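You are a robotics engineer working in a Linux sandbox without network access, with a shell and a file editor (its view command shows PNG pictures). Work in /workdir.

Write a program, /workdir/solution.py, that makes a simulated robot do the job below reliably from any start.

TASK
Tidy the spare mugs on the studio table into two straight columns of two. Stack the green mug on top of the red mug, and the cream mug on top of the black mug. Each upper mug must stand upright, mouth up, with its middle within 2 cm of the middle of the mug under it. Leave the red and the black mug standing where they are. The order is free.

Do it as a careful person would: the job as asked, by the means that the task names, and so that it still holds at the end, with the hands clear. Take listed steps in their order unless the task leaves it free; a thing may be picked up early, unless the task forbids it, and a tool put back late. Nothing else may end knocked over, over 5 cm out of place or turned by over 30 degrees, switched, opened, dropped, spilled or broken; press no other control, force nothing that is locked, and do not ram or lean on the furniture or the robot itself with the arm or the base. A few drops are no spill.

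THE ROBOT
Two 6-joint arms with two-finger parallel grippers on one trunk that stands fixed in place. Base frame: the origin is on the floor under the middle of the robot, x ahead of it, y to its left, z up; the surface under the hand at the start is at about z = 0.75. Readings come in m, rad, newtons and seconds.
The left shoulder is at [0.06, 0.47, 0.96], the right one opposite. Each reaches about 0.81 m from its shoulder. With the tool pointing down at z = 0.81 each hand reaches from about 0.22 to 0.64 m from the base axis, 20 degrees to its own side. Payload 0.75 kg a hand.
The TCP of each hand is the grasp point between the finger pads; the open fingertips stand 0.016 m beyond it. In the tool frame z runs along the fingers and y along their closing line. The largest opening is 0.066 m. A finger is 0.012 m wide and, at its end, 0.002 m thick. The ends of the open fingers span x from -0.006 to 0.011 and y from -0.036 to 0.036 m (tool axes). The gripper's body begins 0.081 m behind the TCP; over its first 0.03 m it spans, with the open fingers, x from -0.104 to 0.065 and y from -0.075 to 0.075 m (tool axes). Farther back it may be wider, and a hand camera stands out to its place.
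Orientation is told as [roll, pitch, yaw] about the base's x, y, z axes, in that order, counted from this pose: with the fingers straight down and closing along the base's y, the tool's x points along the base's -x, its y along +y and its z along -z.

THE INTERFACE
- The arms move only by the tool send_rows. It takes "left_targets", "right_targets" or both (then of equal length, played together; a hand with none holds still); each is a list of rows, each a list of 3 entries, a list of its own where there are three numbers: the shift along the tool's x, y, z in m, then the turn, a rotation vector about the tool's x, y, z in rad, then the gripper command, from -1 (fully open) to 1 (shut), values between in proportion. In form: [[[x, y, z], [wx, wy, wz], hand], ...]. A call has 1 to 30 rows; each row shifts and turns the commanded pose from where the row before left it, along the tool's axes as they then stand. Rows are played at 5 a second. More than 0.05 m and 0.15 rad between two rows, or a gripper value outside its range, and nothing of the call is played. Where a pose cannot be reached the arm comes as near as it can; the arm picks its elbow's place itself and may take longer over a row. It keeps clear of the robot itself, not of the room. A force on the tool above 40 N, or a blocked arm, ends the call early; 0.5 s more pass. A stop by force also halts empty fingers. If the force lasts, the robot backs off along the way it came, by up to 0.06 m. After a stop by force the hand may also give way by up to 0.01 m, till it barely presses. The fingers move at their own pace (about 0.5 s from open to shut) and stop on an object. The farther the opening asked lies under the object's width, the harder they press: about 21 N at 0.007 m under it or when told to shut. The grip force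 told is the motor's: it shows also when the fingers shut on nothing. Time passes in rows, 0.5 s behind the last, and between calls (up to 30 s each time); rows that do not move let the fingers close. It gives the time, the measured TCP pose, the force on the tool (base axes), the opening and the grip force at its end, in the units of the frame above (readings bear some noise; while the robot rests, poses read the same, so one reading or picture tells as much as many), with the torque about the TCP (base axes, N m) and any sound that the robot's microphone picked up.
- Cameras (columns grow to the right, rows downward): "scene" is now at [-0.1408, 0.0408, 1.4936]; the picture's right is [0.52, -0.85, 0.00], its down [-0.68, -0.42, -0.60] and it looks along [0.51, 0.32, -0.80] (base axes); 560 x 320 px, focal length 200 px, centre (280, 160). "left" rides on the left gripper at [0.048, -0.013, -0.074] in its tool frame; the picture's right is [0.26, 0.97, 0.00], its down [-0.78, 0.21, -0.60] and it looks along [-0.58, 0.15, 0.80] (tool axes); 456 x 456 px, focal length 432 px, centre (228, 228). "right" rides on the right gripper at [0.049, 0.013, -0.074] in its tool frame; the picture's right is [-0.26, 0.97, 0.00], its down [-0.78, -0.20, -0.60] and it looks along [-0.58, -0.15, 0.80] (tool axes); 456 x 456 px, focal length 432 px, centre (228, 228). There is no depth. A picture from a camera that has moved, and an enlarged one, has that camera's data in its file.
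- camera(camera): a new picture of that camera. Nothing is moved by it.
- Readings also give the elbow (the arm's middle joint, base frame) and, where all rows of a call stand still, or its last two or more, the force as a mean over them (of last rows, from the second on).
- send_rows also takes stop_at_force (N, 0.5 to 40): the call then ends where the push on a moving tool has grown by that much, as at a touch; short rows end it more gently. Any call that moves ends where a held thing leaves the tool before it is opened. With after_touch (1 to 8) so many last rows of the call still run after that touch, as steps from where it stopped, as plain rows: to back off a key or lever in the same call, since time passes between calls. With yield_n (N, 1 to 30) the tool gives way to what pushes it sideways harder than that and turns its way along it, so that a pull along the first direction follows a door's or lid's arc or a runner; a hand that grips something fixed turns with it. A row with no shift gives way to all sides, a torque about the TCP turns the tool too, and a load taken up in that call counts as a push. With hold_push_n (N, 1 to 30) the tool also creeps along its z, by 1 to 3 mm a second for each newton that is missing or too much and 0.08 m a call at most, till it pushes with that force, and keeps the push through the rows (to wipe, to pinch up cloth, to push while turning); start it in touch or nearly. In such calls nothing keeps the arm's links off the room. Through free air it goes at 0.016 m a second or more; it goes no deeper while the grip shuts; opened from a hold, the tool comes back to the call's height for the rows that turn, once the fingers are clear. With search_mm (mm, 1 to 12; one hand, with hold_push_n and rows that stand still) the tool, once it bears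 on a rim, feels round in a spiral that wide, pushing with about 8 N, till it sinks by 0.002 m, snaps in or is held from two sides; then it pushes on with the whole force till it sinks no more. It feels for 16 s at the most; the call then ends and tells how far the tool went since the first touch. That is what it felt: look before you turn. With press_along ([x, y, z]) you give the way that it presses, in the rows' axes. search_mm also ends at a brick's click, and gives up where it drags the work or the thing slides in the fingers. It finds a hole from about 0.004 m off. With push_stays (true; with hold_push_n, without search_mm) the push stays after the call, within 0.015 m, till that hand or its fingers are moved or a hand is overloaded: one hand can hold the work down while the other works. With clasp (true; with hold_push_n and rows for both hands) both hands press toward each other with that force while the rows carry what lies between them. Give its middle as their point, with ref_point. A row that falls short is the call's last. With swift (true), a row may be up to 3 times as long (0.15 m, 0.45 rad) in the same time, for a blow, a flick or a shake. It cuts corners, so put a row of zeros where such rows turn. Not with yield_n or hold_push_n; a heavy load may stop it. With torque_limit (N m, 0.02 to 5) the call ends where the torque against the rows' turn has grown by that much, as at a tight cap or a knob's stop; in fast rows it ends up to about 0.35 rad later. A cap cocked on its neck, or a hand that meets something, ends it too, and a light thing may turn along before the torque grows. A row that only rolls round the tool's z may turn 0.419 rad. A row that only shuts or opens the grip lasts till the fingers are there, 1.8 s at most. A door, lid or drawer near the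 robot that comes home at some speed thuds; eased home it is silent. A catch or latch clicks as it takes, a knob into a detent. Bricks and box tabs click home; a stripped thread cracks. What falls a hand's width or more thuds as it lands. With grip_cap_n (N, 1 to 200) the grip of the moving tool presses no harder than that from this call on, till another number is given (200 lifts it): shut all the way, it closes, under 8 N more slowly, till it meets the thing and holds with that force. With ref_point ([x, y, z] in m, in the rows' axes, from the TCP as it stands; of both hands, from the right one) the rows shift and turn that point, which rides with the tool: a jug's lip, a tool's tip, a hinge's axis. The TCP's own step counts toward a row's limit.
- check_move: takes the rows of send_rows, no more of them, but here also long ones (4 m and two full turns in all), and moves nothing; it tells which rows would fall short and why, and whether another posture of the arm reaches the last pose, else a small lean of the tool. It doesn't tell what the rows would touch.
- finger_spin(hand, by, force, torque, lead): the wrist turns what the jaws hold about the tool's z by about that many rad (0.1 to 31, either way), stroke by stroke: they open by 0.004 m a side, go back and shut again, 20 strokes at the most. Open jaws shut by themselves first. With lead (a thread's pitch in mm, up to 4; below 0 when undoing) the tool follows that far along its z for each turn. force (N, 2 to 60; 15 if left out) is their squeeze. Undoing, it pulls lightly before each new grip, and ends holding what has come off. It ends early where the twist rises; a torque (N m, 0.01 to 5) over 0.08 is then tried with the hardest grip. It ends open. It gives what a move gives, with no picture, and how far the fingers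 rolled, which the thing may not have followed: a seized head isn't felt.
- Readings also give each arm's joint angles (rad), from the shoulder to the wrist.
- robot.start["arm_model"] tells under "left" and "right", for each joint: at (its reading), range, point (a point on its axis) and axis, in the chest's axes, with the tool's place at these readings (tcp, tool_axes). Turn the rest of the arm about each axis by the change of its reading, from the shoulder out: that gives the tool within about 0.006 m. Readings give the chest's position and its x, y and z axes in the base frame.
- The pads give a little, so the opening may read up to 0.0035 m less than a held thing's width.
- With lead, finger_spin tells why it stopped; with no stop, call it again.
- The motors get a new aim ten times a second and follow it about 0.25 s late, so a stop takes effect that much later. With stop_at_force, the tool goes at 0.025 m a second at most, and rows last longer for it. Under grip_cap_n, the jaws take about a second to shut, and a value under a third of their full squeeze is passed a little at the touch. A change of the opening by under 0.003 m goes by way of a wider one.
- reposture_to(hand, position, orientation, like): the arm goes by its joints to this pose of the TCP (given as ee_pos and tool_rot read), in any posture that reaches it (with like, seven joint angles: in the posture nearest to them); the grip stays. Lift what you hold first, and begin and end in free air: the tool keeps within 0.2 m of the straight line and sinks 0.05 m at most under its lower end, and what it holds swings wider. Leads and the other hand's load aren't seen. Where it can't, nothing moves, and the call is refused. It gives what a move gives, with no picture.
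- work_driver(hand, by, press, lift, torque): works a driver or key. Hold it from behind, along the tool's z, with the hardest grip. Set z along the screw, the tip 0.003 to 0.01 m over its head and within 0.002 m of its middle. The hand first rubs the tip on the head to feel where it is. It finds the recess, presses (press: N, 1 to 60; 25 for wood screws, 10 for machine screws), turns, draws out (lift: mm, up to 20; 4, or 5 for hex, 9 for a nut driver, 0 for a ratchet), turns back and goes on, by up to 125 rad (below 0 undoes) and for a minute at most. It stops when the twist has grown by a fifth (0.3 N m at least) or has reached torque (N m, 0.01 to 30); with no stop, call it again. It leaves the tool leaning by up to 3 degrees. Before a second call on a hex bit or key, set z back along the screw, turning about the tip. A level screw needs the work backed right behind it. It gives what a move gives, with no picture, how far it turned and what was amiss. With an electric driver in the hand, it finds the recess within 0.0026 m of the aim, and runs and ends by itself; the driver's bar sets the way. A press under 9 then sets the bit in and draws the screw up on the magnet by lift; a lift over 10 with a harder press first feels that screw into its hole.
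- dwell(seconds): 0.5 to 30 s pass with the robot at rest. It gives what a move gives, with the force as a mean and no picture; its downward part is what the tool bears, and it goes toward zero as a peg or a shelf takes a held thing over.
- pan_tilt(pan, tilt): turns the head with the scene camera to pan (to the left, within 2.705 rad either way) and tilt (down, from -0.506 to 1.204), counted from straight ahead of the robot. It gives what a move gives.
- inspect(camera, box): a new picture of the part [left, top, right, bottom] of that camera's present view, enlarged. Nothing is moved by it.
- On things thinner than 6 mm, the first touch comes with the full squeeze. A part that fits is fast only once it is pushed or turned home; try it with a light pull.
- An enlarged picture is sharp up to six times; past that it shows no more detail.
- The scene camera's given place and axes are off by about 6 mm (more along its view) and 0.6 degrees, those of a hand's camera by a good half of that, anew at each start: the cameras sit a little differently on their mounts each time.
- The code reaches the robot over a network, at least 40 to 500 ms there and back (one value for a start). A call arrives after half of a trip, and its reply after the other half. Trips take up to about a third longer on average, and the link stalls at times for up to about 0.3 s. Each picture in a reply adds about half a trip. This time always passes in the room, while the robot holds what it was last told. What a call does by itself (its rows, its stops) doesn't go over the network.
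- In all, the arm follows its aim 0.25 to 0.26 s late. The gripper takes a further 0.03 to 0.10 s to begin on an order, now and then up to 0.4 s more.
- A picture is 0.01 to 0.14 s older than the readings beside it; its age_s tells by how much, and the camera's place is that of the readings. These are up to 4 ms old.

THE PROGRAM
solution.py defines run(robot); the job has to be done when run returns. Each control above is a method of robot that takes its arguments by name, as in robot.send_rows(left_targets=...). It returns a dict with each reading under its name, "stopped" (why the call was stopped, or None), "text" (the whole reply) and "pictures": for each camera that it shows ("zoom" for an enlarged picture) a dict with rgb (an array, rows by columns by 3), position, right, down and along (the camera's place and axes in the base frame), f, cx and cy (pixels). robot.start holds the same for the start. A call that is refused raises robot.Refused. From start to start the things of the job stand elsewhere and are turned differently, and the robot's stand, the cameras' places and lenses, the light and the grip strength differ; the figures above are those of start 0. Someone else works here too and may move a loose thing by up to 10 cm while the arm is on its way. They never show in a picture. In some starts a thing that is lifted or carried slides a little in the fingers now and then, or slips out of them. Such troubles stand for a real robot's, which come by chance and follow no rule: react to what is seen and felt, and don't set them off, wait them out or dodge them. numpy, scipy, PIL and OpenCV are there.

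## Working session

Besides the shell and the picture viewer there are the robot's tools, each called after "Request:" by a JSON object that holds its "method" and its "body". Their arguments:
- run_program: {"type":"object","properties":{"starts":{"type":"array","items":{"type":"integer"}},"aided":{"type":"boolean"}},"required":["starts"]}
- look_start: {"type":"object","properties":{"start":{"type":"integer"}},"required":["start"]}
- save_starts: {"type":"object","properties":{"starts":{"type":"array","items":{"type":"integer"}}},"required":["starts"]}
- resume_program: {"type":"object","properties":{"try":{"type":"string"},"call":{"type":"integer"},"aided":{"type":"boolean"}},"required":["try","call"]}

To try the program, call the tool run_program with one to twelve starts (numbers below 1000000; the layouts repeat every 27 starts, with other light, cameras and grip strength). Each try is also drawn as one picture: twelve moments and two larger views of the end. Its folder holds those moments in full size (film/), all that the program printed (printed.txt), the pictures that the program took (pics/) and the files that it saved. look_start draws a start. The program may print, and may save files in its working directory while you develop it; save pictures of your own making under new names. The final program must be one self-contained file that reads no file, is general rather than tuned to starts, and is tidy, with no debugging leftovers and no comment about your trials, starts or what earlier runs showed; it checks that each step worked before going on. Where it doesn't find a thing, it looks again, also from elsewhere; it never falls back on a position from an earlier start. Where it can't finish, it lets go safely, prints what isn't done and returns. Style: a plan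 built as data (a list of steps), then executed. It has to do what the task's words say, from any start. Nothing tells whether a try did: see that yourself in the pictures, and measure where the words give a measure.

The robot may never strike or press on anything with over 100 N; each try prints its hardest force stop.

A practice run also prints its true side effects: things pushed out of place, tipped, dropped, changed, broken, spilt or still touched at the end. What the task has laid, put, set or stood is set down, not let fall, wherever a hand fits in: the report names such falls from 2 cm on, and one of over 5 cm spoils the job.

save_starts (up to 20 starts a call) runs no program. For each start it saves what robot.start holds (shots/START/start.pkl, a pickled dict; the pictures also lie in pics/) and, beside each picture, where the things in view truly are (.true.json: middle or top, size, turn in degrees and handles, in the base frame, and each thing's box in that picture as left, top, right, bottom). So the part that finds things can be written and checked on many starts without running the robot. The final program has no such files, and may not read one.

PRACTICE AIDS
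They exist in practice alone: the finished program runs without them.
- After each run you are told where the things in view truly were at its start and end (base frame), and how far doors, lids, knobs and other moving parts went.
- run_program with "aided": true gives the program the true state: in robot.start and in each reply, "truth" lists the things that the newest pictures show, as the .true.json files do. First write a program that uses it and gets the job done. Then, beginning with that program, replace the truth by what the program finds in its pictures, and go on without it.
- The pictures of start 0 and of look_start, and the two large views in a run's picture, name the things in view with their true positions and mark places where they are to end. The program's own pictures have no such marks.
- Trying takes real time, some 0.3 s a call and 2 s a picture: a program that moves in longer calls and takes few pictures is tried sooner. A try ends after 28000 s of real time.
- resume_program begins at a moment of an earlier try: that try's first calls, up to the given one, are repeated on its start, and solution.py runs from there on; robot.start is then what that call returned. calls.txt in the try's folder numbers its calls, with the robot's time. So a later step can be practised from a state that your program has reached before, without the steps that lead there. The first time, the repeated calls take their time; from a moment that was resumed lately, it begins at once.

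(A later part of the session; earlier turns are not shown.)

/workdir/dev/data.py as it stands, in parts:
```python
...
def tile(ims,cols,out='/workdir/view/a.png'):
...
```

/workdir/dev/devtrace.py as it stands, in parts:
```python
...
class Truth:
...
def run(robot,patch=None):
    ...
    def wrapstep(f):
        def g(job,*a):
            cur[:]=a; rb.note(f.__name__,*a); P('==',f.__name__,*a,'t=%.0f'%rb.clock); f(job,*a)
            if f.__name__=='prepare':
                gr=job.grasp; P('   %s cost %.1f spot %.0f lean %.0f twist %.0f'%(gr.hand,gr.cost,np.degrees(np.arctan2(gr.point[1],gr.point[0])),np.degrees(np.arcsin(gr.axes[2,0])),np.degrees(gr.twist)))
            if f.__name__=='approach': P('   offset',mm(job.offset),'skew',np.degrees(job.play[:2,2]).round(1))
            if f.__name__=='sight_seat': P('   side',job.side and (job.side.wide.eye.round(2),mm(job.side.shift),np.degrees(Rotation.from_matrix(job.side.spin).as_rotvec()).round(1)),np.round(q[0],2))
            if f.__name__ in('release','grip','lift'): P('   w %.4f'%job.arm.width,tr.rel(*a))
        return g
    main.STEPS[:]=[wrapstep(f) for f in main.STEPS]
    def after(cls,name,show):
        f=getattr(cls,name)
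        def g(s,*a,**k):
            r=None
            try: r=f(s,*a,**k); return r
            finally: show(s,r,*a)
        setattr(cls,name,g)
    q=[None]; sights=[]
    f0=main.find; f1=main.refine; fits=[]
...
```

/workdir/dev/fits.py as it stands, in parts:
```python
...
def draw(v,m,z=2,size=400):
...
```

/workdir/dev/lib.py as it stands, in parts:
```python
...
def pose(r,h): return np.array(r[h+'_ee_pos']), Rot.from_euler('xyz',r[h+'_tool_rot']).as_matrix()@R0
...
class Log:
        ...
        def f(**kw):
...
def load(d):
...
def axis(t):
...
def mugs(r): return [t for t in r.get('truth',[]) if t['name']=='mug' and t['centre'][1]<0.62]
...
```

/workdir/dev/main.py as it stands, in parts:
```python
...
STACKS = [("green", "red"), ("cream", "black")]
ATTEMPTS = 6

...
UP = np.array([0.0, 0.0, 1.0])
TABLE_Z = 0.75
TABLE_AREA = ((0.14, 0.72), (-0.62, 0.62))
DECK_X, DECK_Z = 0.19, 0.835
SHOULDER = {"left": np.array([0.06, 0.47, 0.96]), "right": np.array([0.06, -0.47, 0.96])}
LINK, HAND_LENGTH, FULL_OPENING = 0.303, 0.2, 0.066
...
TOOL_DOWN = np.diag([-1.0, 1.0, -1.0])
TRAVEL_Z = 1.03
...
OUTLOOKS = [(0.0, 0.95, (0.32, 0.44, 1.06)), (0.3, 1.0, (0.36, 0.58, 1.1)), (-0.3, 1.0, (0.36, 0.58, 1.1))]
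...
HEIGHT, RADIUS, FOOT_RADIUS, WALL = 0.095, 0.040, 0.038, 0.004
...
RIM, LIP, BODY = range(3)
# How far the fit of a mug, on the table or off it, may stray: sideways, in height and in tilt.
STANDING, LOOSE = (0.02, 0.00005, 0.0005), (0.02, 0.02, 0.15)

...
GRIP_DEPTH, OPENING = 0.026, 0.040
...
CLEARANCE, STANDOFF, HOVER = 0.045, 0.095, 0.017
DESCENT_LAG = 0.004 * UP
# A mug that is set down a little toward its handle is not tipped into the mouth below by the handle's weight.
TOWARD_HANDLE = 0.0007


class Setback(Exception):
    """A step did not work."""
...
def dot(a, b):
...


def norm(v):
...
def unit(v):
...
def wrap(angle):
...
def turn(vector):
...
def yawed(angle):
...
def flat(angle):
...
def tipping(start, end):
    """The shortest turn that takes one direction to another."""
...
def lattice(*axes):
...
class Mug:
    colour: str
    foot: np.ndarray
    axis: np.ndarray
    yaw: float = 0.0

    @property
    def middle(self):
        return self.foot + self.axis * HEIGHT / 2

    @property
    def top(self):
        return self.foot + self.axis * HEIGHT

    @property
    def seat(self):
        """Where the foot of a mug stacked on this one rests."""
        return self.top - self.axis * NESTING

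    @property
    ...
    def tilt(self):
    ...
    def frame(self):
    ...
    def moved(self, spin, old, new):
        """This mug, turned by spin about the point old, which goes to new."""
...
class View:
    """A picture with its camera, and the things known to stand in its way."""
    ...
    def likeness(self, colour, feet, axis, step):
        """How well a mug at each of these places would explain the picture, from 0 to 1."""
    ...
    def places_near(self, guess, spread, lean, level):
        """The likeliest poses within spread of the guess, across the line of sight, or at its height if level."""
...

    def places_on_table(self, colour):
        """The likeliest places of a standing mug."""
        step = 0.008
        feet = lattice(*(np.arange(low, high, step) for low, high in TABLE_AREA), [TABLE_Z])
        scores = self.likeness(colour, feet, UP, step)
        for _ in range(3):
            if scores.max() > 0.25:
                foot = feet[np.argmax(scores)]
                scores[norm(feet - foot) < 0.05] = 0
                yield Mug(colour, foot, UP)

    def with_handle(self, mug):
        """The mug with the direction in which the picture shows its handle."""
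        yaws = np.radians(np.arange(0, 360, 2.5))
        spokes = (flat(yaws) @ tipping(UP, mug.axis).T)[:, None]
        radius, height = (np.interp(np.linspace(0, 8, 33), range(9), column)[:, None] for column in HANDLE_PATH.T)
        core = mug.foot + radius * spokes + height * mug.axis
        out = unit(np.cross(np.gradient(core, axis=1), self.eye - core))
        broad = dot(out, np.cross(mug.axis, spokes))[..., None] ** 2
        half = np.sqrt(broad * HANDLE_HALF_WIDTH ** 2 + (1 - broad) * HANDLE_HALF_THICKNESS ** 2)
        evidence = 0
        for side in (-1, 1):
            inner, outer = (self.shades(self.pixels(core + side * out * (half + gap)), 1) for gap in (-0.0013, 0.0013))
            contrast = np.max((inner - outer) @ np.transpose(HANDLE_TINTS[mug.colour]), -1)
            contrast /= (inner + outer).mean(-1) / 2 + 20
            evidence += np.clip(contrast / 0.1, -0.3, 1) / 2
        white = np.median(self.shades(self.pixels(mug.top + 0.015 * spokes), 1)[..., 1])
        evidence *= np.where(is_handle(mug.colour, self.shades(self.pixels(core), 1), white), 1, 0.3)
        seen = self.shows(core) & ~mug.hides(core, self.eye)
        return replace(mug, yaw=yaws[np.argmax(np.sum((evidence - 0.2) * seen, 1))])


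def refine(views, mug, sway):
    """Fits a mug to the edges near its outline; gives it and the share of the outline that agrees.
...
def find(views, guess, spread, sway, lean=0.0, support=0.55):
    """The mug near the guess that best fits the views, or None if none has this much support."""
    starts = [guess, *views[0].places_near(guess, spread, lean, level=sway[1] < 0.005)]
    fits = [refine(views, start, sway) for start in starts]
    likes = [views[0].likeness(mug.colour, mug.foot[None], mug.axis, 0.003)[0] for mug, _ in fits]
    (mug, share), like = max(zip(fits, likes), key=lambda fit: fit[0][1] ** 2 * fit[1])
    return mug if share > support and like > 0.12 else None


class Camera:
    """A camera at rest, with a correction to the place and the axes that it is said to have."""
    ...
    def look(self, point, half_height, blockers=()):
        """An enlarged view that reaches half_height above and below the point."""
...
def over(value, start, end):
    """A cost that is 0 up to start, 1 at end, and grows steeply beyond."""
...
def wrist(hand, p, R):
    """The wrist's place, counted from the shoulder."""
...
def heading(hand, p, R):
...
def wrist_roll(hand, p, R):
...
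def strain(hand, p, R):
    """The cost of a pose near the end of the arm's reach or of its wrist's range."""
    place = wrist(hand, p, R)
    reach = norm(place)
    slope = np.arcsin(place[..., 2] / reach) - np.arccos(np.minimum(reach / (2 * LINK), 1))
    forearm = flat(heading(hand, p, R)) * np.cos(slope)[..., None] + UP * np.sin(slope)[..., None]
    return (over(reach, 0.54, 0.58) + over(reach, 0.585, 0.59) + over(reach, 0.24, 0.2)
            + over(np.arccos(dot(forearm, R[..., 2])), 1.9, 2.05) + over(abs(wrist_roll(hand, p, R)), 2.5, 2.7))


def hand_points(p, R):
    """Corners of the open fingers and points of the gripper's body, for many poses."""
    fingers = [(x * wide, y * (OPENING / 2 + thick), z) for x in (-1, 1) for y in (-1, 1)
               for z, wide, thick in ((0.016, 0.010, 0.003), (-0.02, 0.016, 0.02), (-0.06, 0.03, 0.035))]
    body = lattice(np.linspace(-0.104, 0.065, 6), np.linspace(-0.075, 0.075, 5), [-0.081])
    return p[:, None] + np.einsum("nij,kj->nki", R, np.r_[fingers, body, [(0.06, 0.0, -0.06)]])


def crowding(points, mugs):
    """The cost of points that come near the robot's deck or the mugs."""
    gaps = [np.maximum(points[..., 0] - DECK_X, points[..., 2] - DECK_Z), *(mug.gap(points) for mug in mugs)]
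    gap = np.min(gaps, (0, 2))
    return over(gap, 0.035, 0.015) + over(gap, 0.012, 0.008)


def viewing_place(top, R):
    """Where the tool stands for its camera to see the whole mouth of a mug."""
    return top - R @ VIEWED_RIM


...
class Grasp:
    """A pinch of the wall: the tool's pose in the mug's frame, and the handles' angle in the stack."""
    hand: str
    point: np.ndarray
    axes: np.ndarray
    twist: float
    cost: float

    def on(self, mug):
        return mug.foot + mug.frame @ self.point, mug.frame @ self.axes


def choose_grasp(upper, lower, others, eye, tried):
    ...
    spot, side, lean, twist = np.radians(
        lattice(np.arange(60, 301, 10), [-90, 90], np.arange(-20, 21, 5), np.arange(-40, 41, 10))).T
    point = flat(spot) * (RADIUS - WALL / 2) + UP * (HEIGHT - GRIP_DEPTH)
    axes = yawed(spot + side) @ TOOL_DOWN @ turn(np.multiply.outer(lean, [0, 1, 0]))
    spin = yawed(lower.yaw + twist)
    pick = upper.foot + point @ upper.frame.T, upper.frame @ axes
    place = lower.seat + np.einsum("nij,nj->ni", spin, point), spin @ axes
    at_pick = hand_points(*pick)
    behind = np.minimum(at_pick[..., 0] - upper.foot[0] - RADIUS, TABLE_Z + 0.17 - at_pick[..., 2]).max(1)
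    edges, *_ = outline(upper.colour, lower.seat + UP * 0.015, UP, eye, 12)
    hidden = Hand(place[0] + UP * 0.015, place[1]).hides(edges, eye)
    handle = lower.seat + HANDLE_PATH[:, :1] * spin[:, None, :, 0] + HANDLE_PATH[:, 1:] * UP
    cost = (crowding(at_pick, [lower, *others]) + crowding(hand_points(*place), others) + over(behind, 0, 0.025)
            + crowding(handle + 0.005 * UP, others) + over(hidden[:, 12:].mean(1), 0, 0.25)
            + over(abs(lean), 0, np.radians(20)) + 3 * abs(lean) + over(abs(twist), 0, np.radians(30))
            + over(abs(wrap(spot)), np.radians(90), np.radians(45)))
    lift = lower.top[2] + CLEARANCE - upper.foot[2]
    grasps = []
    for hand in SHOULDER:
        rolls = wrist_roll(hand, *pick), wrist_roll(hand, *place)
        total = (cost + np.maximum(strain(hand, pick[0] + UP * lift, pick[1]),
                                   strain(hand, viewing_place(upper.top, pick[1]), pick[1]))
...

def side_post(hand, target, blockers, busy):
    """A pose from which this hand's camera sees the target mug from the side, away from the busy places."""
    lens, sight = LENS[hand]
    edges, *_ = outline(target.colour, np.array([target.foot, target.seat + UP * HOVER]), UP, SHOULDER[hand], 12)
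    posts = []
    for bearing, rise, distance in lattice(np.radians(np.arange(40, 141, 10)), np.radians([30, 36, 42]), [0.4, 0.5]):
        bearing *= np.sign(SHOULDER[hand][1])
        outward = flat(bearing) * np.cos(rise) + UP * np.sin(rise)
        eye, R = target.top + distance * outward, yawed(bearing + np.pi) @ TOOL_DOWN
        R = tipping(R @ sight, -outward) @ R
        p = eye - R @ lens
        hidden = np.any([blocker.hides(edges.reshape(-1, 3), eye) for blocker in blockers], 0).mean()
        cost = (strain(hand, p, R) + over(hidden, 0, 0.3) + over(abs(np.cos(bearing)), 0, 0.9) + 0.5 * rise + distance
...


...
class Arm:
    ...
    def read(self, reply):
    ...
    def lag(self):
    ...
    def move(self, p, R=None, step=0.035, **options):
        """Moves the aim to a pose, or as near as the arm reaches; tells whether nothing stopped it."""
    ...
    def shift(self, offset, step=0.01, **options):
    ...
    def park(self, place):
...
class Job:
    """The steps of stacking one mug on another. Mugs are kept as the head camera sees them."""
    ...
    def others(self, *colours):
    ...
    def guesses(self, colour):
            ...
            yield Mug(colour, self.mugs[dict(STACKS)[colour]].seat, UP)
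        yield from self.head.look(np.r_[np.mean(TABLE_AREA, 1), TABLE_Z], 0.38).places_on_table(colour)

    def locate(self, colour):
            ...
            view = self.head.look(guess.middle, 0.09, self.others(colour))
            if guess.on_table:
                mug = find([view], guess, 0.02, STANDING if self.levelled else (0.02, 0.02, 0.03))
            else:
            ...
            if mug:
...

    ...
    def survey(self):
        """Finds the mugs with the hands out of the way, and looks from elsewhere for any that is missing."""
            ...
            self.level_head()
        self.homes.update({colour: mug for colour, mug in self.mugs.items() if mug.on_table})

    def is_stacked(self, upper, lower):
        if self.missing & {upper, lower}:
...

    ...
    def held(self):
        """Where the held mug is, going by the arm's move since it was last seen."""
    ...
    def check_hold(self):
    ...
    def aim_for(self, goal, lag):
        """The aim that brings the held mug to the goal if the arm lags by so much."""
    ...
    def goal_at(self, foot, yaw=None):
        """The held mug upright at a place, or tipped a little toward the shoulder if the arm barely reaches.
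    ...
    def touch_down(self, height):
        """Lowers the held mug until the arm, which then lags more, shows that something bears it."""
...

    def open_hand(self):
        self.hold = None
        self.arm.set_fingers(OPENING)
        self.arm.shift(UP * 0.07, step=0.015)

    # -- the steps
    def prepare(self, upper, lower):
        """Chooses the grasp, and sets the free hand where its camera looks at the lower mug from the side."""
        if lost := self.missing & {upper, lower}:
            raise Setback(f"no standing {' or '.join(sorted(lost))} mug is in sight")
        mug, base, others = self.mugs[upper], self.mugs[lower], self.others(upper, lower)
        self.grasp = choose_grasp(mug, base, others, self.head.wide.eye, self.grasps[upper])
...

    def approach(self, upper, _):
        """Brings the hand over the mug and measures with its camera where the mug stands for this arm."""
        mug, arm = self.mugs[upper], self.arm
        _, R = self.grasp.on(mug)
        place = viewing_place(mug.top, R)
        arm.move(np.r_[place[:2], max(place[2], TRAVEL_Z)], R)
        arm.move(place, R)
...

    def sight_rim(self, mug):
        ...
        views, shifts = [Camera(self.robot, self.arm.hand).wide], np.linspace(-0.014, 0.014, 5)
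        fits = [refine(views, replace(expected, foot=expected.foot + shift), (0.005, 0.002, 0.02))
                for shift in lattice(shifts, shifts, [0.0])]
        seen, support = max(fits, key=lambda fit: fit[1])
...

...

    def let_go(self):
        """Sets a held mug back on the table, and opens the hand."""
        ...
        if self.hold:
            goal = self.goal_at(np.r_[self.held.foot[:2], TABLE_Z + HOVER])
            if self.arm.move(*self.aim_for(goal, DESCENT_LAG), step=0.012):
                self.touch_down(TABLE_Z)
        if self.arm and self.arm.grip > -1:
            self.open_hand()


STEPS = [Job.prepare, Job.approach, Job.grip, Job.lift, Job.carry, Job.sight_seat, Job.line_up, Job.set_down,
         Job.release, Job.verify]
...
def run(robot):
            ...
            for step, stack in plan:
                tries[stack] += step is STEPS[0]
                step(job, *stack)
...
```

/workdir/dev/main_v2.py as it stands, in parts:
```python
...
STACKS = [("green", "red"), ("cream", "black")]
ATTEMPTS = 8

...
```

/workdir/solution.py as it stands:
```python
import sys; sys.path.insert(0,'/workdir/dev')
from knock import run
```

```bash
cd /workdir/dev; python3 - <<'EOF'
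s=open('main.py').read()
def rep(old,new,count=1):
    global s
    assert s.count(old)>=1,old
    s=s.replace(old,new)
old=s[s.index("    def places_on_table(self, colour):"):s.index("    def with_handle(self, mug):")]
rep(old,'''    def places_on_table(self, colour, axes, height, step):
        """The likeliest poses of a mug with one of these axes, and with its middle so high over the table."""
        middles = lattice(*(np.arange(low, high, step) for low, high in TABLE_AREA), [TABLE_Z + height])
        scores = np.array([self.likeness(colour, middles - axis * HEIGHT / 2, axis, step) for axis in axes])
        for _ in range(3):
            if scores.max() > 0.25:
                way, place = np.unravel_index(np.argmax(scores), scores.shape)
                scores[:, norm(middles - middles[place]) < 0.05] = 0
                yield Mug(colour, middles[place] - axes[way] * HEIGHT / 2, axes[way])

''')
open('main.py','w').write(s)
EOF
cat > t13.py <<'EOF'
from data import *
import main, cv2, time
from main import *
from fits import draw
ims=[]
for d in sorted(glob.glob('/workdir/runs/020_*')):
    L=lib.load(d); i=[j for j,e in enumerate(L) if e[0]=='note'][-1]; _,mugs,spin,shift=L[i][1]
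    P=[r['pictures']['zoom'] for k,kw,r in L[i:] if k=='inspect']; T=[t for t in lib.mugs(L[i+2][2]) if t['tilt']>20]
    wide=View(P[0],(),spin,shift)
    for t,p in zip(T,P[1:]):
        c='green' if t['centre'][1]>0 else 'cream'; t0=time.time()
        G=list(wide.places_on_table(c,flat(np.arange(16)*np.pi/8),0.039,0.012))
        print(d[-3:],c,t['centre'],[(g.middle[:2].round(3),round(np.degrees(np.arctan2(g.axis[1],g.axis[0]))),round(wide.likeness(c,g.foot[None],g.axis,0.012)[0],2)) for g in G],round(time.time()-t0,1))
        v=View(p,(),spin,shift); g=G[0]
        for k in (1,-1):
            gg=Mug(c,g.middle-k*g.axis*HEIGHT/2,k*g.axis)
            sway=(0.02,0.001,0.2)
            starts=[gg,*v.places_near(gg,0.02,0.2,True)]
            F=[refine([v],s,sway) for s in starts]; K=[v.likeness(c,m.foot[None],m.axis,0.003)[0] for m,_ in F]
            (m,sh),like=max(zip(F,K),key=lambda f:f[0][1]**2*f[1])
            m=v.with_handle(m)
            print('    ',m.middle.round(3),np.degrees(np.arctan2(m.axis[1],m.axis[0])).round(1),round(m.tilt,1),round(sh,2),round(like,2),'handle',(m.middle+0.07*m.frame[:,0]).round(3),t['handles'])
            ims.append(draw(v,m,size=300))
tile(ims,4)
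EOF
python3 t13.py
```

```text
107 green [0.346, 0.246, 0.781] [(array([0.356, 0.268]), -158, np.float64(0.74))] 4.1
     [0.355 0.266 0.789] -160.5 96.5 0.56 0.74 handle [0.379 0.206 0.763] [[0.37, 0.203, 0.757]]
     [0.353 0.266 0.789] 18.5 90.3 0.79 0.69 handle [0.374 0.204 0.763] [[0.37, 0.203, 0.757]]
107 cream [0.315, -0.336, 0.781] [(array([ 0.32, -0.32]), 23, np.float64(0.89)), (array([0.416, 0.112]), 180, np.float64(0.69)), (array([0.68 , 0.304]), -90, np.float64(0.61))] 3.6
     [ 0.319 -0.314  0.788] 11.7 88.7 0.9 0.88 handle [ 0.307 -0.257  0.827] [[0.333, -0.381, 0.757]]
     [ 0.322 -0.314  0.789] -167.9 93.9 0.55 0.83 handle [ 0.307 -0.258  0.829] [[0.333, -0.381, 0.757]]
108 green [0.426, 0.359, 0.781] [(array([0.44 , 0.352]), 112, np.float64(0.69)), (array([0.392, 0.328]), -158, np.float64(0.26))] 3.4
     [0.435 0.357 0.788] 117.9 89.3 0.57 0.68 handle [0.412 0.346 0.723] [[0.387, 0.33, 0.757]]
     [0.433 0.355 0.79 ] -63.2 90.0 0.7 0.66 handle [0.375 0.325 0.765] [[0.387, 0.33, 0.757]]
110 green [0.309, 0.462, 0.806] [(array([0.32, 0.46]), -90, np.float64(0.77)), (array([ 0.344, -0.62 ]), 90, np.float64(0.26))] 3.5
     [0.32  0.459 0.789] -89.3 97.2 0.47 0.72 handle [0.318 0.45  0.859] [[0.299, 0.469, 0.858]]
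     [0.321 0.457 0.788] 88.5 90.1 0.74 0.65 handle [0.307 0.457 0.857] [[0.299, 0.469, 0.858]]
112 green [0.393, 0.28, 0.781] [(array([0.392, 0.292]), -135, np.float64(0.76))] 3.9
     [0.394 0.29  0.787] -147.0 89.5 0.91 0.81 handle [0.428 0.237 0.757] [[0.413, 0.235, 0.757]]
     [0.391 0.288 0.789] 31.9 98.6 0.45 0.54 handle [0.421 0.232 0.759] [[0.413, 0.235, 0.757]]
```

View /workdir/view/a.png

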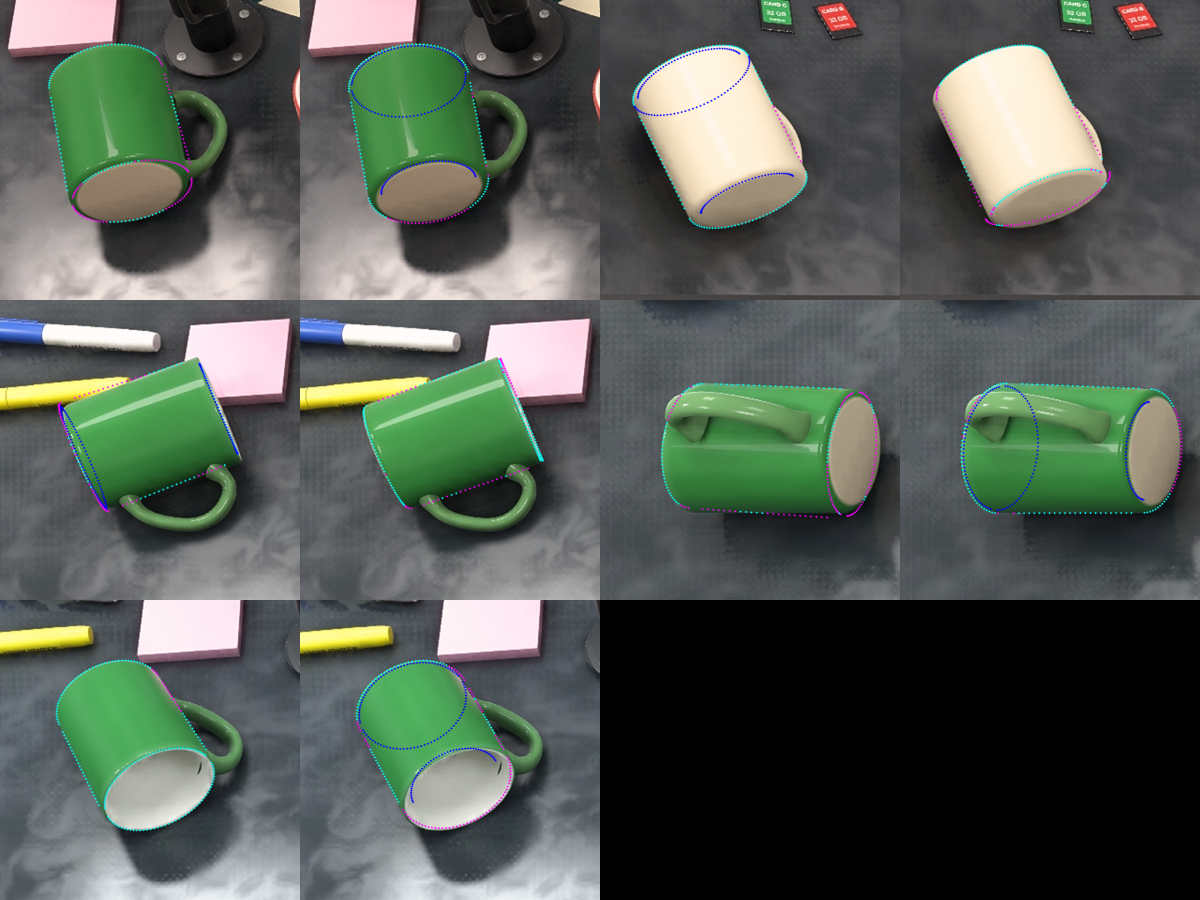

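```bash
cd /workdir/dev; python3 - <<'EOF'
s=open('main.py').read()
def rep(old,new,count=1):
    global s
    assert s.count(old)>=1,old
    s=s.replace(old,new)
rep('''# How far the fit of a mug, on the table or off it, may stray: sideways, in height and in tilt.
STANDING, LOOSE = (0.02, 0.00005, 0.0005), (0.02, 0.02, 0.15)''','''# How far the fit of a mug may stray: sideways, in height and in tilt.
STANDING, LYING, LOOSE = (0.02, 0.00005, 0.0005), (0.02, 0.001, 0.2), (0.02, 0.02, 0.15)''')
rep('''    @property
    def lowest(self):''','''    @property
    def lying(self):
        return self.tilt > 60

    @property
    def lowest(self):''')
rep('''    starts = [guess, *views[0].places_near(guess, spread, lean, level=sway[1] < 0.005)]
''','''    starts = [guess, *views[0].places_near(guess, spread, lean, level=sway[1] < 0.005)]
    if sway is LYING:
        starts += [replace(start, foot=start.top, axis=-start.axis) for start in starts]
''')
rep('''        yield from self.head.look(np.r_[np.mean(TABLE_AREA, 1), TABLE_Z], 0.38).places_on_table(colour)
''','''        table = self.head.look(np.r_[np.mean(TABLE_AREA, 1), TABLE_Z], 0.38)
        yield from table.places_on_table(colour, [UP], HEIGHT / 2, 0.008)
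        if colour in self.homes:
            yield from table.places_on_table(colour, flat(np.arange(16) * np.pi / 8), RADIUS, 0.012)
''')
rep('''            if guess.on_table:
                mug = find''','''            if guess.lying:
                mug = find([view], guess, 0.02, LYING, lean=0.2)
            elif guess.on_table:
                mug = find''')
rep("if mug.on_table})","if mug.on_table and not mug.lying})")
open('main.py','w').write(s)
EOF
tail -8 ../runs/020_start112/calls.txt; tail -6 ../runs/020_start107/calls.txt; tail -6 ../runs/020_start108/calls.txt; tail -6 ../runs/020_start110/calls.txt
cat > exp1.py <<'EOF'
import sys; sys.path.insert(0,'/workdir/dev')
import numpy as np, lib, main, pickle
from main import *
def resumed(rb,run):
    L=lib.load('/workdir/runs/'+run); _,mugs,spin,shift=[e for e in L if e[0]=='note'][-1][1]
    job=Job(rb); job.head.spin,job.head.shift,job.levelled=spin,shift,True
    job.mugs={c:Mug(c,m.foot,m.axis,m.yaw) for c,m in mugs.items()}; job.homes=dict(job.mugs); job.survey(); return job
def show(job,c):
    m=job.mugs[c]; print(c,m.middle.round(3),'dir %.0f tilt %.0f'%(np.degrees(np.arctan2(m.axis[1],m.axis[0])),m.tilt),'handle',m.frame[:,0].round(2),job.missing)
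def run(robot):
    rb=lib.Log(robot); job=resumed(rb,'020_start112'); show(job,'green')
    arm=job.arms['left']; m=job.mugs['green']
    p=np.array([0.3,0.25,1.12]); eye=job.head.wide.eye; y=unit(eye-p); z=unit(np.cross(y,UP)); z*=-np.sign(z[1]); 
    arm.grip=1-2*OPENING/FULL_OPENING
    for R in (np.c_[np.cross(y,z),y,z],np.c_[y,np.cross(z,y),z]):
        R=max([R,R*[-1,-1,1]],key=lambda R:np.trace(R.T@arm.aim[1]))
        arm.move(p,R); job.head.look(p-0.05*R[:,2],0.1)
    arm.park(OUTLOOKS[0][2])
    a=np.arctan2(m.axis[1],m.axis[0]); R=yawed(wrap(a+np.pi))@TOOL_DOWN
    p=m.middle+UP*0.037
    arm.move(np.r_[p[:2],TRAVEL_Z],R); arm.move(p+UP*0.08,step=0.02)
    seen=find([Camera(rb,'left').wide],m,0.04,(0.03,0.02,0.08),support=0.45)
    print('seen',seen and (seen.middle-m.middle).round(4))
    off=seen.moved(tipping(m.axis,seen.axis).T,arm.pose[0],arm.pose[0]).middle-m.middle if seen else 0
    arm.move(p+off+UP*0.015-arm.lag,step=0.012); print(arm.lag)
    for i in range(6):
        arm.shift(-0.004*UP); print(arm.pose[0].round(4),arm.lag.round(4),arm.width)
    rb.camera(camera='left'); job.head.look(m.middle,0.12)
    arm.move(arm.aim[0],yawed(np.radians(-90))@arm.aim[1]); print(arm.lag)
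    rb.camera(camera='left'); job.head.look(m.middle,0.12)
    arm.shift(UP*0.07); job.survey(); show(job,'green')
EOF
printf "import sys; sys.path.insert(0,'/workdir/dev')\nfrom exp1 import run\n" > ../solution.py
```

```text
42 71.8 s send_rows
43 73.7 s send_rows
44 76.5 s send_rows
45 82.2 s send_rows
46 82.5 s camera
47 82.8 s camera
48 83.2 s inspect
49 83.6 s inspect
43 83.5 s send_rows
44 83.9 s camera
45 84.3 s camera
46 84.8 s inspect
47 85.3 s inspect
48 85.7 s inspect
46 80.3 s send_rows
47 82.4 s send_rows
48 82.5 s camera
49 82.6 s camera
50 82.7 s inspect
51 82.8 s inspect
58 96.8 s send_rows
59 103.2 s send_rows
60 103.4 s camera
61 103.7 s camera
62 104.0 s inspect
63 104.3 s inspect
```

Request:
{"method": "resume_program", "body": {"try": "020_start112", "call": 45}}

```text
start 112: the program ran to its end; ended at 165 s after 48 calls; force stops 0; side effects: mug tipped; picture: runs/021_start112/film.png
truly, at the start (base frame, m): mug middle [0.412, 0.257, 0.797], turned -90.0 degrees; mug middle [0.391, 0.081, 0.797], turned 32.0 degrees; mug middle [0.41, -0.363, 0.797], turned -90.0 degrees; mug middle [0.266, -0.136, 0.797], turned 153.0 degrees; guest boom swivel middle [0.504, 0.171, 0.847], turned to -0.0 degrees (shut 0.0, open 40.0); host boom swivel middle [0.514, -0.187, 0.847], turned to -0.0 degrees (shut 0.0, open 40.0); index card middle [0.53, 0.0, 0.75], its own corners [[0.489, 0.061, 0.75], [0.495, -0.066, 0.75], [0.571, -0.062, 0.75], [0.565, 0.065, 0.75]], 100% lying open; sticky notes middle [0.53, 0.285, 0.755], turned -84.0 degrees; binder clip middle [0.51, -0.29, 0.758], turned -70.0 degrees; highlighter middle [0.502, 0.419, 0.758], turned 8.0 degrees; marker pen middle [0.56, 0.41, 0.758], turned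 -5.0 degrees
truly, at the end (base frame, m): mug middle [0.365, 0.293, 0.781], turned -130.0 degrees; mug middle [0.391, 0.081, 0.797], turned 32.0 degrees; mug middle [0.429, -0.393, 0.797], turned -103.0 degrees; mug middle [0.266, -0.136, 0.797], turned 153.0 degrees; guest fader middle [0.34, -0.635, 0.788], slid to 0.06 (shut 0.0, open 0.06); dial middle [0.38, 0.63, 0.798], turned to 0.0 degrees (shut 0.0, open 355.0); guest mute button middle [0.372, -0.635, 0.783], slid to -0.0 (shut 0.0, open 0.002); guest gain knob middle [0.413, -0.635, 0.789], turned to 135.0 degrees (shut 0.0, open 270.0); highlighter cap middle [0.496, 0.466, 0.759], turned 8.0 degrees; memory card middle [0.496, -0.452, 0.751], turned -98.0 degrees; highlighter middle [0.502, 0.419, 0.758], turned 8.0 degrees; memory card middle [0.491, -0.497, 0.751], turned -78.0 degrees; kitchen timer middle [0.38, 0.63, 0.767], turned -80.0 degrees; host fader middle [0.34, -0.685, 0.788], slid to 0.06 (shut 0.0, open 0.06); sponge middle [0.51, 0.55, 0.766]; host gain knob middle [0.413, -0.685, 0.789], turned to 135.0 degrees (shut 0.0, open 270.0)
truly, parts that move: guest boom swivel turns from 0 (shut) to 40 (open) degrees: -0 at the start, -0 to -0 on the way, -0 at the end; host boom swivel turns from 0 (shut) to 40 (open) degrees: -0 at the start, -0 to -0 on the way, -0 at the end; dial turns from 0 (shut) to 355 (open) degrees: 0 at the start, 0 to 0 on the way, 0 at the end; guest boom arm turns from 0 (shut) to 45 (open) degrees: -0 at the start, -0 to -0 on the way, -0 at the end; host boom arm turns from 0 (shut) to 45 (open) degrees: -0 at the start, -0 to -0 on the way, -0 at the end; guest fader slides from 0 (shut) to 60 (open) mm: 60 at the start, 60 to 60 on the way, 60 at the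 end; guest gain knob turns from 0 (shut) to 270 (open) degrees: 135 at the start, 135 to 135 on the way, 135 at the end; host fader slides from 0 (shut) to 60 (open) mm: 60 at the start, 60 to 60 on the way, 60 at the end
green [0.394 0.29  0.788] dir -147 tilt 90 handle [ 0.49 -0.76 -0.43] set()
seen [-0.0092  0.0161  0.0007]
[ 0.0029 -0.0018  0.0065]
[0.383  0.304  0.8363] [ 0.0034 -0.0008  0.0065] 0.0663
[0.3825 0.3044 0.8338] [ 0.0029 -0.0004  0.008 ] 0.0663
[0.3833 0.304  0.8289] [ 0.0037 -0.0008  0.0071] 0.0663
[0.3838 0.3034 0.8256] [ 0.0042 -0.0014  0.0078] 0.0663
[0.3847 0.3028 0.8234] [ 0.0051 -0.002   0.0096] 0.0663
[0.3849 0.3028 0.8232] [ 0.0053 -0.002   0.0134] 0.0663
[ 0.0106 -0.0035  0.0157]
green [0.383 0.303 0.789] dir 139 tilt 90 handle [-0.57 -0.66 -0.49] set()
```

```bash
cd /workdir/dev; cat > t14.py <<'EOF'
from data import *
import cv2
from PIL import Image
L=lib.load('/workdir/runs/021_start112')
P=[(k,list(r['pictures'].values())[0],i) for i,(k,kw,r) in enumerate(L) if k in('inspect','camera')]
i0=[j for j,(k,p,i) in enumerate(P) if k=='camera' and p['rgb'].shape[0]==456][0]
ims=[]
for k,p,i in P[i0-2:i0+5]:
    a=p['rgb']; h,w=a.shape[:2]
    if k=='inspect':
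        a=(255*(a/255.)**0.6).astype(np.uint8)
    a=a[:,(w-h)//2:(w+h)//2]; ims.append(cv2.resize(a,(400,400),interpolation=cv2.INTER_CUBIC))
tile(ims,4)
EOF
python3 t14.py
```

```text
(no output)
```

View /workdir/view/a.png

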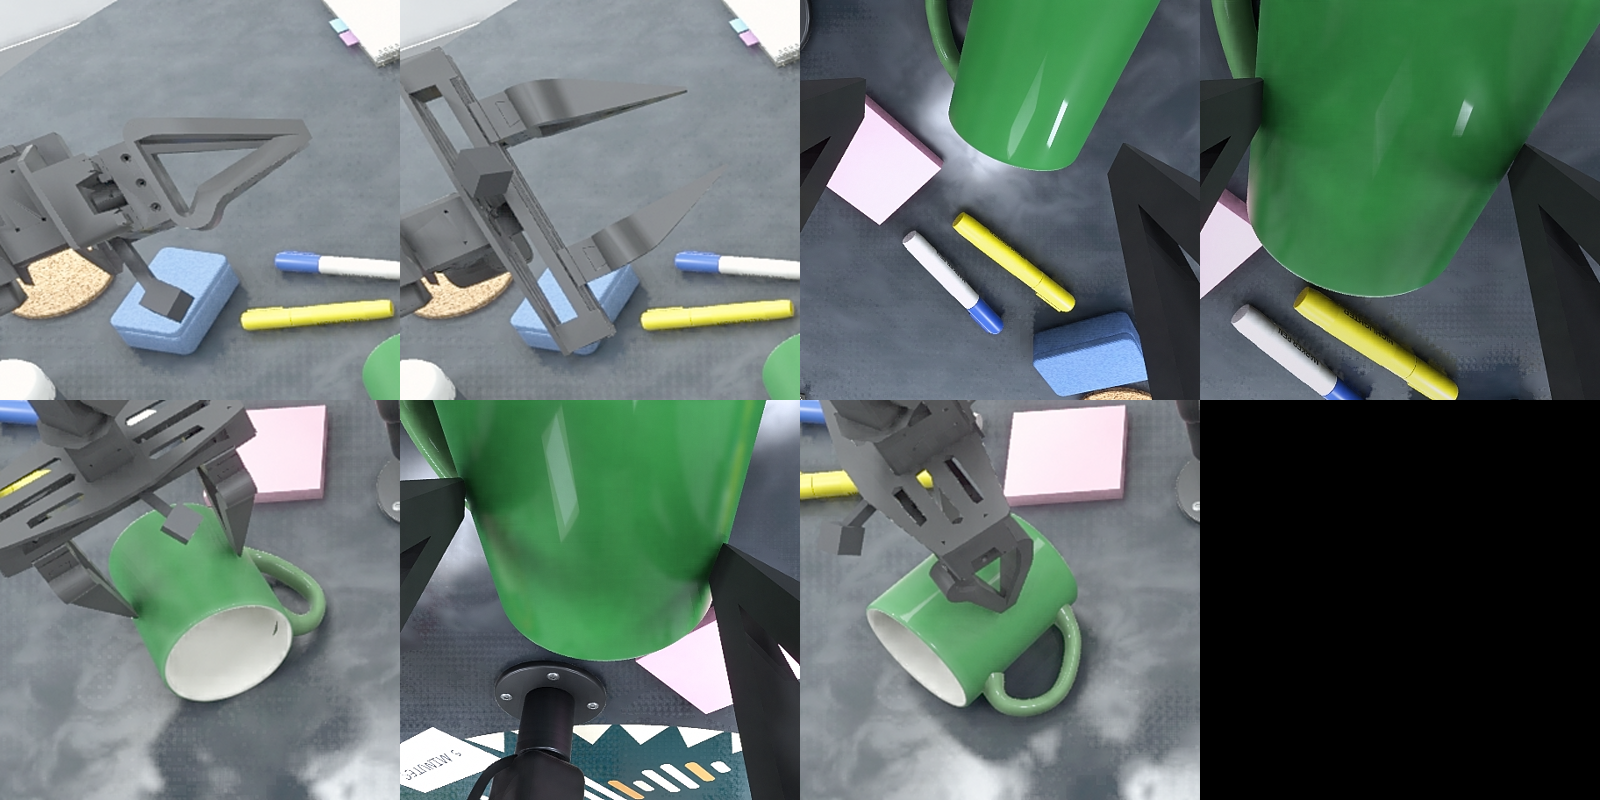

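```bash
cd /workdir/dev; python3 - <<'EOF'
s=open('main.py').read()
def rep(old,new,count=1):
    global s
    assert s.count(old)==count,(s.count(old),old)
    s=s.replace(old,new)
rep("ATTEMPTS = 6","ATTEMPTS = 8")
rep('''TOWARD_HANDLE = 0.0007
''','''TOWARD_HANDLE = 0.0007
# A fallen mug is turned under the open fingertips, with the TCP so high over its axis, and follows them so late (rad).
STRADDLE, TURN_LOSS = 0.037, 0.2
''')
# strain: keep the wrist bent downward
old=s[s.index("    forearm = flat(heading(hand, p, R))"):s.index("def hand_points(")]
rep(old,'''    outward, sine, cosine = flat(heading(hand, p, R)), np.sin(slope)[..., None], np.cos(slope)[..., None]
    along, below = dot(outward * cosine + UP * sine, R[..., 2]), dot(outward * sine - UP * cosine, R[..., 2])
    return (over(reach, 0.54, 0.58) + over(reach, 0.585, 0.59) + over(reach, 0.24, 0.2) + over(below, 0.2, 0)
            + over(np.arccos(along), 1.9, 2.05) + over(abs(wrist_roll(hand, p, R)), 2.5, 2.7))


''')
old=s[s.index("def crowding(points, mugs):"):s.index("def viewing_place(")]
rep(old,'''def room(points, mugs):
    """How near each set of points comes to the robot's deck or the mugs."""
    gaps = [np.maximum(points[..., 0] - DECK_X, points[..., 2] - DECK_Z), *(mug.gap(points) for mug in mugs)]
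    return np.min(gaps, (0, 2))


def crowding(points, mugs):
    gap = room(points, mugs)
    return over(gap, 0.035, 0.015) + over(gap, 0.012, 0.008)


def trespass(points, far):
    """The cost of points that lie low beyond the mugs, where other things stand."""
    return over(np.minimum(points[..., 0] - far - RADIUS, TABLE_Z + 0.17 - points[..., 2]).max(1), 0, 0.025)


''')
rep('''    behind = np.minimum(at_pick[..., 0] - upper.foot[0] - RADIUS, TABLE_Z + 0.17 - at_pick[..., 2]).max(1)
''','')
rep('''    cost = (crowding(at_pick, [lower, *others]) + crowding(hand_points(*place), others) + over(behind, 0, 0.025)
''','''    cost = (crowding(at_pick, [lower, *others]) + trespass(at_pick, upper.foot[0]) + crowding(hand_points(*place), others)
''')
rep('''def side_post(''','''def choose_righting(mug, others, far):
    """A pinch that can stand a fallen mug up, and the shift and the turn on the table that it needs first."""
    steps = np.linspace(-0.08, 0.08, 5)
    moves = lattice(steps, steps, [0.0], np.radians(np.arange(-180, 181, 15)))
    shift, swing = moves[:, :3], moves[:, 3]
    middle, spin = mug.middle + shift, yawed(swing)
    way = np.stack([middle, middle - shift / 2], 1)
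    effort = np.any(moves, 1) * (1 + 0.4 * abs(swing) + 10 * norm(shift) + over(room(way, others), 0.1, 0.075))
    crest, upright = np.arctan2(mug.frame[2, 1], mug.frame[2, 0]), tipping(mug.axis, UP)
    options = []
    for hand in SHOULDER:
        for side in (-1, 1):
            spot = crest + side * np.radians(65)
            point = flat(spot + side * 0.25) * (RADIUS - WALL) + UP * (HEIGHT - 0.01)
            axes = yawed(spot - side * np.pi / 2) @ TOOL_DOWN @ turn([0, np.radians(40), 0])
            grasp = Grasp(hand, point, axes)
            p, R = grasp.on(mug)
            poses = [(middle + spin @ reach, spin @ way) for reach, way in (
                (p - mug.middle, R), (p - mug.middle + 0.058 * mug.axis, R), (upright @ (p - mug.middle), upright @ R))]
            points = np.concatenate([hand_points(*pose) for pose in poses], 1)
            cost = (effort + crowding(points, others) + trespass(points, far) + trespass(middle[:, None], far - 0.03)
                    + over(abs(points[..., 1]).max(1), 0.52, 0.56) + sum(strain(hand, *pose) for pose in poses)
                    + over(abs(wrap(spot)), np.radians(70), np.radians(35)))
            best = np.argmin(cost)
            options.append((replace(grasp, cost=cost[best]), shift[best], swing[best]))
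    return min(options, key=lambda option: option[0].cost)


def choose_straddle(mug, shift, swing):
    """The hand and the pose in which the open fingertips can ride on a fallen mug through a shift and a turn."""
    p, bearing = mug.middle + UP * STRADDLE, np.arctan2(mug.axis[1], mug.axis[0])
    grasps = []
    for hand in SHOULDER:
        for R in yawed(bearing + np.array([0, np.pi])) @ TOOL_DOWN:
            cost = (strain(hand, p, R) + strain(hand, p + shift, R) + norm(wrist(hand, p, R))
                    + over(abs(wrist_roll(hand, p, R) + swing), 1, 2.5))
            grasps.append(Grasp(hand, mug.frame.T @ (p - mug.foot), mug.frame.T @ R, cost=cost))
    return min(grasps, key=lambda grasp: grasp.cost)


def side_post(''')
rep('''    """A pinch of the wall: the tool's pose in the mug's frame, and the handles' angle in the stack."""''','''    """A hand on a mug: the tool's pose in the mug's frame, and the angle between the handles in the stack."""''')
rep('''    twist: float
    cost: float
''','''    twist: float = 0.0
    cost: float = 0.0
''')
rep('''        self.arm.shift(UP * 0.07, step=0.015)
''','''        self.arm.shift(-0.07 * self.arm.aim[1][:, 2], step=0.015)
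''')
rep('''    def open_hand(self):''','''    def put_down(self):
        """Stands the held mug on the table below it."""
        goal = self.goal_at(np.r_[self.held.middle[:2], TABLE_Z + HOVER])
        if self.arm.move(*self.aim_for(goal, DESCENT_LAG), step=0.012):
            self.touch_down(TABLE_Z)

    def open_hand(self):''')
rep('''            goal = self.goal_at(np.r_[self.held.foot[:2], TABLE_Z + HOVER])
            if self.arm.move(*self.aim_for(goal, DESCENT_LAG), step=0.012):
                self.touch_down(TABLE_Z)
''','''            self.put_down()
''')
rep('''        if lost := self.missing & {upper, lower}:
            raise Setback(f"no standing {' or '.join(sorted(lost))} mug is in sight")
''','''        for colour in (upper, lower):
            if colour in self.missing or self.mugs[colour].lying:
                raise Setback(f"no standing {colour} mug is in sight")
''')
rep('''        place = viewing_place(mug.top, R)
        arm.move(np''','''        if mug.lying:
            R = tipping(R[:, 2], -UP) @ R
        place = viewing_place(mug.middle + UP * HEIGHT / 2, R)
        arm.move(np''')
rep('''                for shift in lattice(shifts, shifts, [0.0])]''','''                for shift in lattice(shifts, shifts, [0.0]) @ mug.frame.T]''')
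rep("(0.005, 0.002, 0.02))","(0.005, 0.003, 0.02))")
rep('''    def let_go(self):''','''    def drag(self, shift, swing):
        """Presses the open fingertips lightly on the fallen mug, and shifts and turns it with them."""
        arm, (p, R) = self.arm, self.grasp.on(self.mugs[self.colour])
        arm.move(p + self.offset + UP * 0.03, R, step=0.015)
        arm.move(p + self.offset + UP * 0.008 - arm.lag, step=0.008)
        lag = arm.lag[2]
        for _ in range(8):
            if arm.lag[2] > lag + 0.005:
                break
            arm.shift(-0.003 * UP)
        arm.shift(shift, step=0.008)
        arm.move(arm.aim[0], yawed(swing) @ R)
        arm.shift(UP * 0.07, step=0.015)

    def turn_round(self, upper, lower):
        """Turns a fallen mug on the table until a hand can get at its mouth."""
        far = max(home.foot[0] for home in self.homes.values())
        for turns_left in (3, 2, 1, 0):
            if not self.has_fallen(upper):
                raise Setback(f"the {upper} mug does not lie where it did")
            mug = self.mugs[upper]
            self.grasp, shift, swing = choose_righting(mug, self.others(upper), far)
            self.arm = self.arms[self.grasp.hand]
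            if not swing and not shift.any():
                return
            if not turns_left:
                raise Setback(f"the fallen {upper} mug does not turn")
            swing = np.clip(swing + TURN_LOSS * np.sign(swing), -2.2, 2.2)
            self.grasp = choose_straddle(mug, shift, swing)
            self.arm = self.arms[self.grasp.hand]
            self.approach(upper, lower)
            self.drag(mug, shift, swing)
            self.survey()

    def stand_up(self, *_):
        self.arm.shift(UP * 0.05)
        self.check_hold()
        self.put_down()
        self.check_hold()

    def look_again(self, *_):
        self.survey()

    def let_go(self):''')
rep("def drag(self, shift, swing):","def drag(self, mug, shift, swing):")
rep("self.grasp.on(self.mugs[self.colour])","self.grasp.on(mug)")
rep('''    def is_stacked(self''','''    def has_fallen(self, colour):
        return colour not in self.missing and self.mugs[colour].lying

    def is_stacked(self''')
old=s[s.index("STEPS = ["):s.index("def run(robot):")]
rep(old,'''RIGHTING = [Job.turn_round, Job.approach, Job.grip, Job.stand_up, Job.release, Job.look_again]
STACKING = [Job.prepare, Job.approach, Job.grip, Job.lift, Job.carry, Job.sight_seat, Job.line_up, Job.set_down,
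            Job.release, Job.verify]


def make_plan(job, tries):
    """The steps for the stacks that are still to be built, the least tried one first."""
    stacks = [stack for stack in STACKS if not job.is_stacked(*stack) and tries[stack] < ATTEMPTS]
    return [(step, stack) for stack in sorted(stacks, key=tries.get)
            for step in (RIGHTING + STACKING if job.has_fallen(stack[0]) else STACKING)]


''')
rep("step is STEPS[0]","step in (RIGHTING[0], STACKING[0])")
open('main.py','w').write(s)
t=open('devtrace.py').read()
t=t.replace("    main.STEPS[:]=[wrapstep(f) for f in main.STEPS]\n","""    main.STACKING[:]=[wrapstep(f) for f in main.STACKING]; main.RIGHTING[:]=[wrapstep(f) for f in main.RIGHTING]
    fr=main.choose_righting
    def sright(m,*a):
        r=fr(m,*a); P('   lies',m.middle.round(3),'dir %.0f'%np.degrees(np.arctan2(m.axis[1],m.axis[0])),'handle',m.frame[:,0].round(1),'->',r[0].hand,'cost %.1f'%r[0].cost,r[1][:2],'%.0f'%np.degrees(r[2])); return r
    main.choose_righting=sright
""")
t=t.replace("in('release','grip','lift')","in('release','grip','lift','stand_up')")
open('devtrace.py','w').write(t)
EOF
cat plantest.py | head -30
```

```text
import sys; sys.path.insert(0,'/workdir/dev')
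from main import *
import lib, json, time
def layout(i):
    th=json.load(open(f'/workdir/shots/{i}/pics/000_scene.true.json'))['things']
    ms=[t for t in th if t['name']=='mug'][:4]
    return {c:Mug(c,lib.axis(t)*[1,1,0]+UP*.75,UP,np.radians(t['yaw'])) for c,t in zip(['green','red','cream','black'],ms)}
if __name__=='__main__':
  eye=np.array([-.13,0.0,1.49])
  for i in range(27):
    m=layout(i); out=[]
    for u,l,others in [('green','red',[m['cream'],m['black']]),('cream','black',[m['red'],replace(m['red'],foot=m['red'].seat)])]:
            g=choose_grasp(m[u],m[l],others,eye,[]); h=Hand(*g.on(Mug(u,m[l].seat+UP*HOVER,UP,m[l].yaw+g.twist)))
            f=OTHER[g.hand]; p,R=side_post(f,m[l],[h,*others],[m[u].foot,m[l].foot]); e=p+R@LENS[f][0]
            ed=outline(l,np.array([m[l].foot,m[l].seat+UP*HOVER]),UP,e,12)[0]; hid=np.any([b.hides(ed.reshape(-1,3),e) for b in [h,*others]],0).reshape(2,-1).mean(1)
            out.append('%s %3.1f ln%3d tw%3d r%.3f x%.2f h%.1f %.1f'%(g.hand[0],g.cost,np.round(np.degrees(np.arcsin(g.axes[2,0]))),np.round(np.degrees(g.twist)),norm(wrist(g.hand,h.p,h.R)),p[0],*hid))
    print('%2d'%i,' | '.join(out))
```

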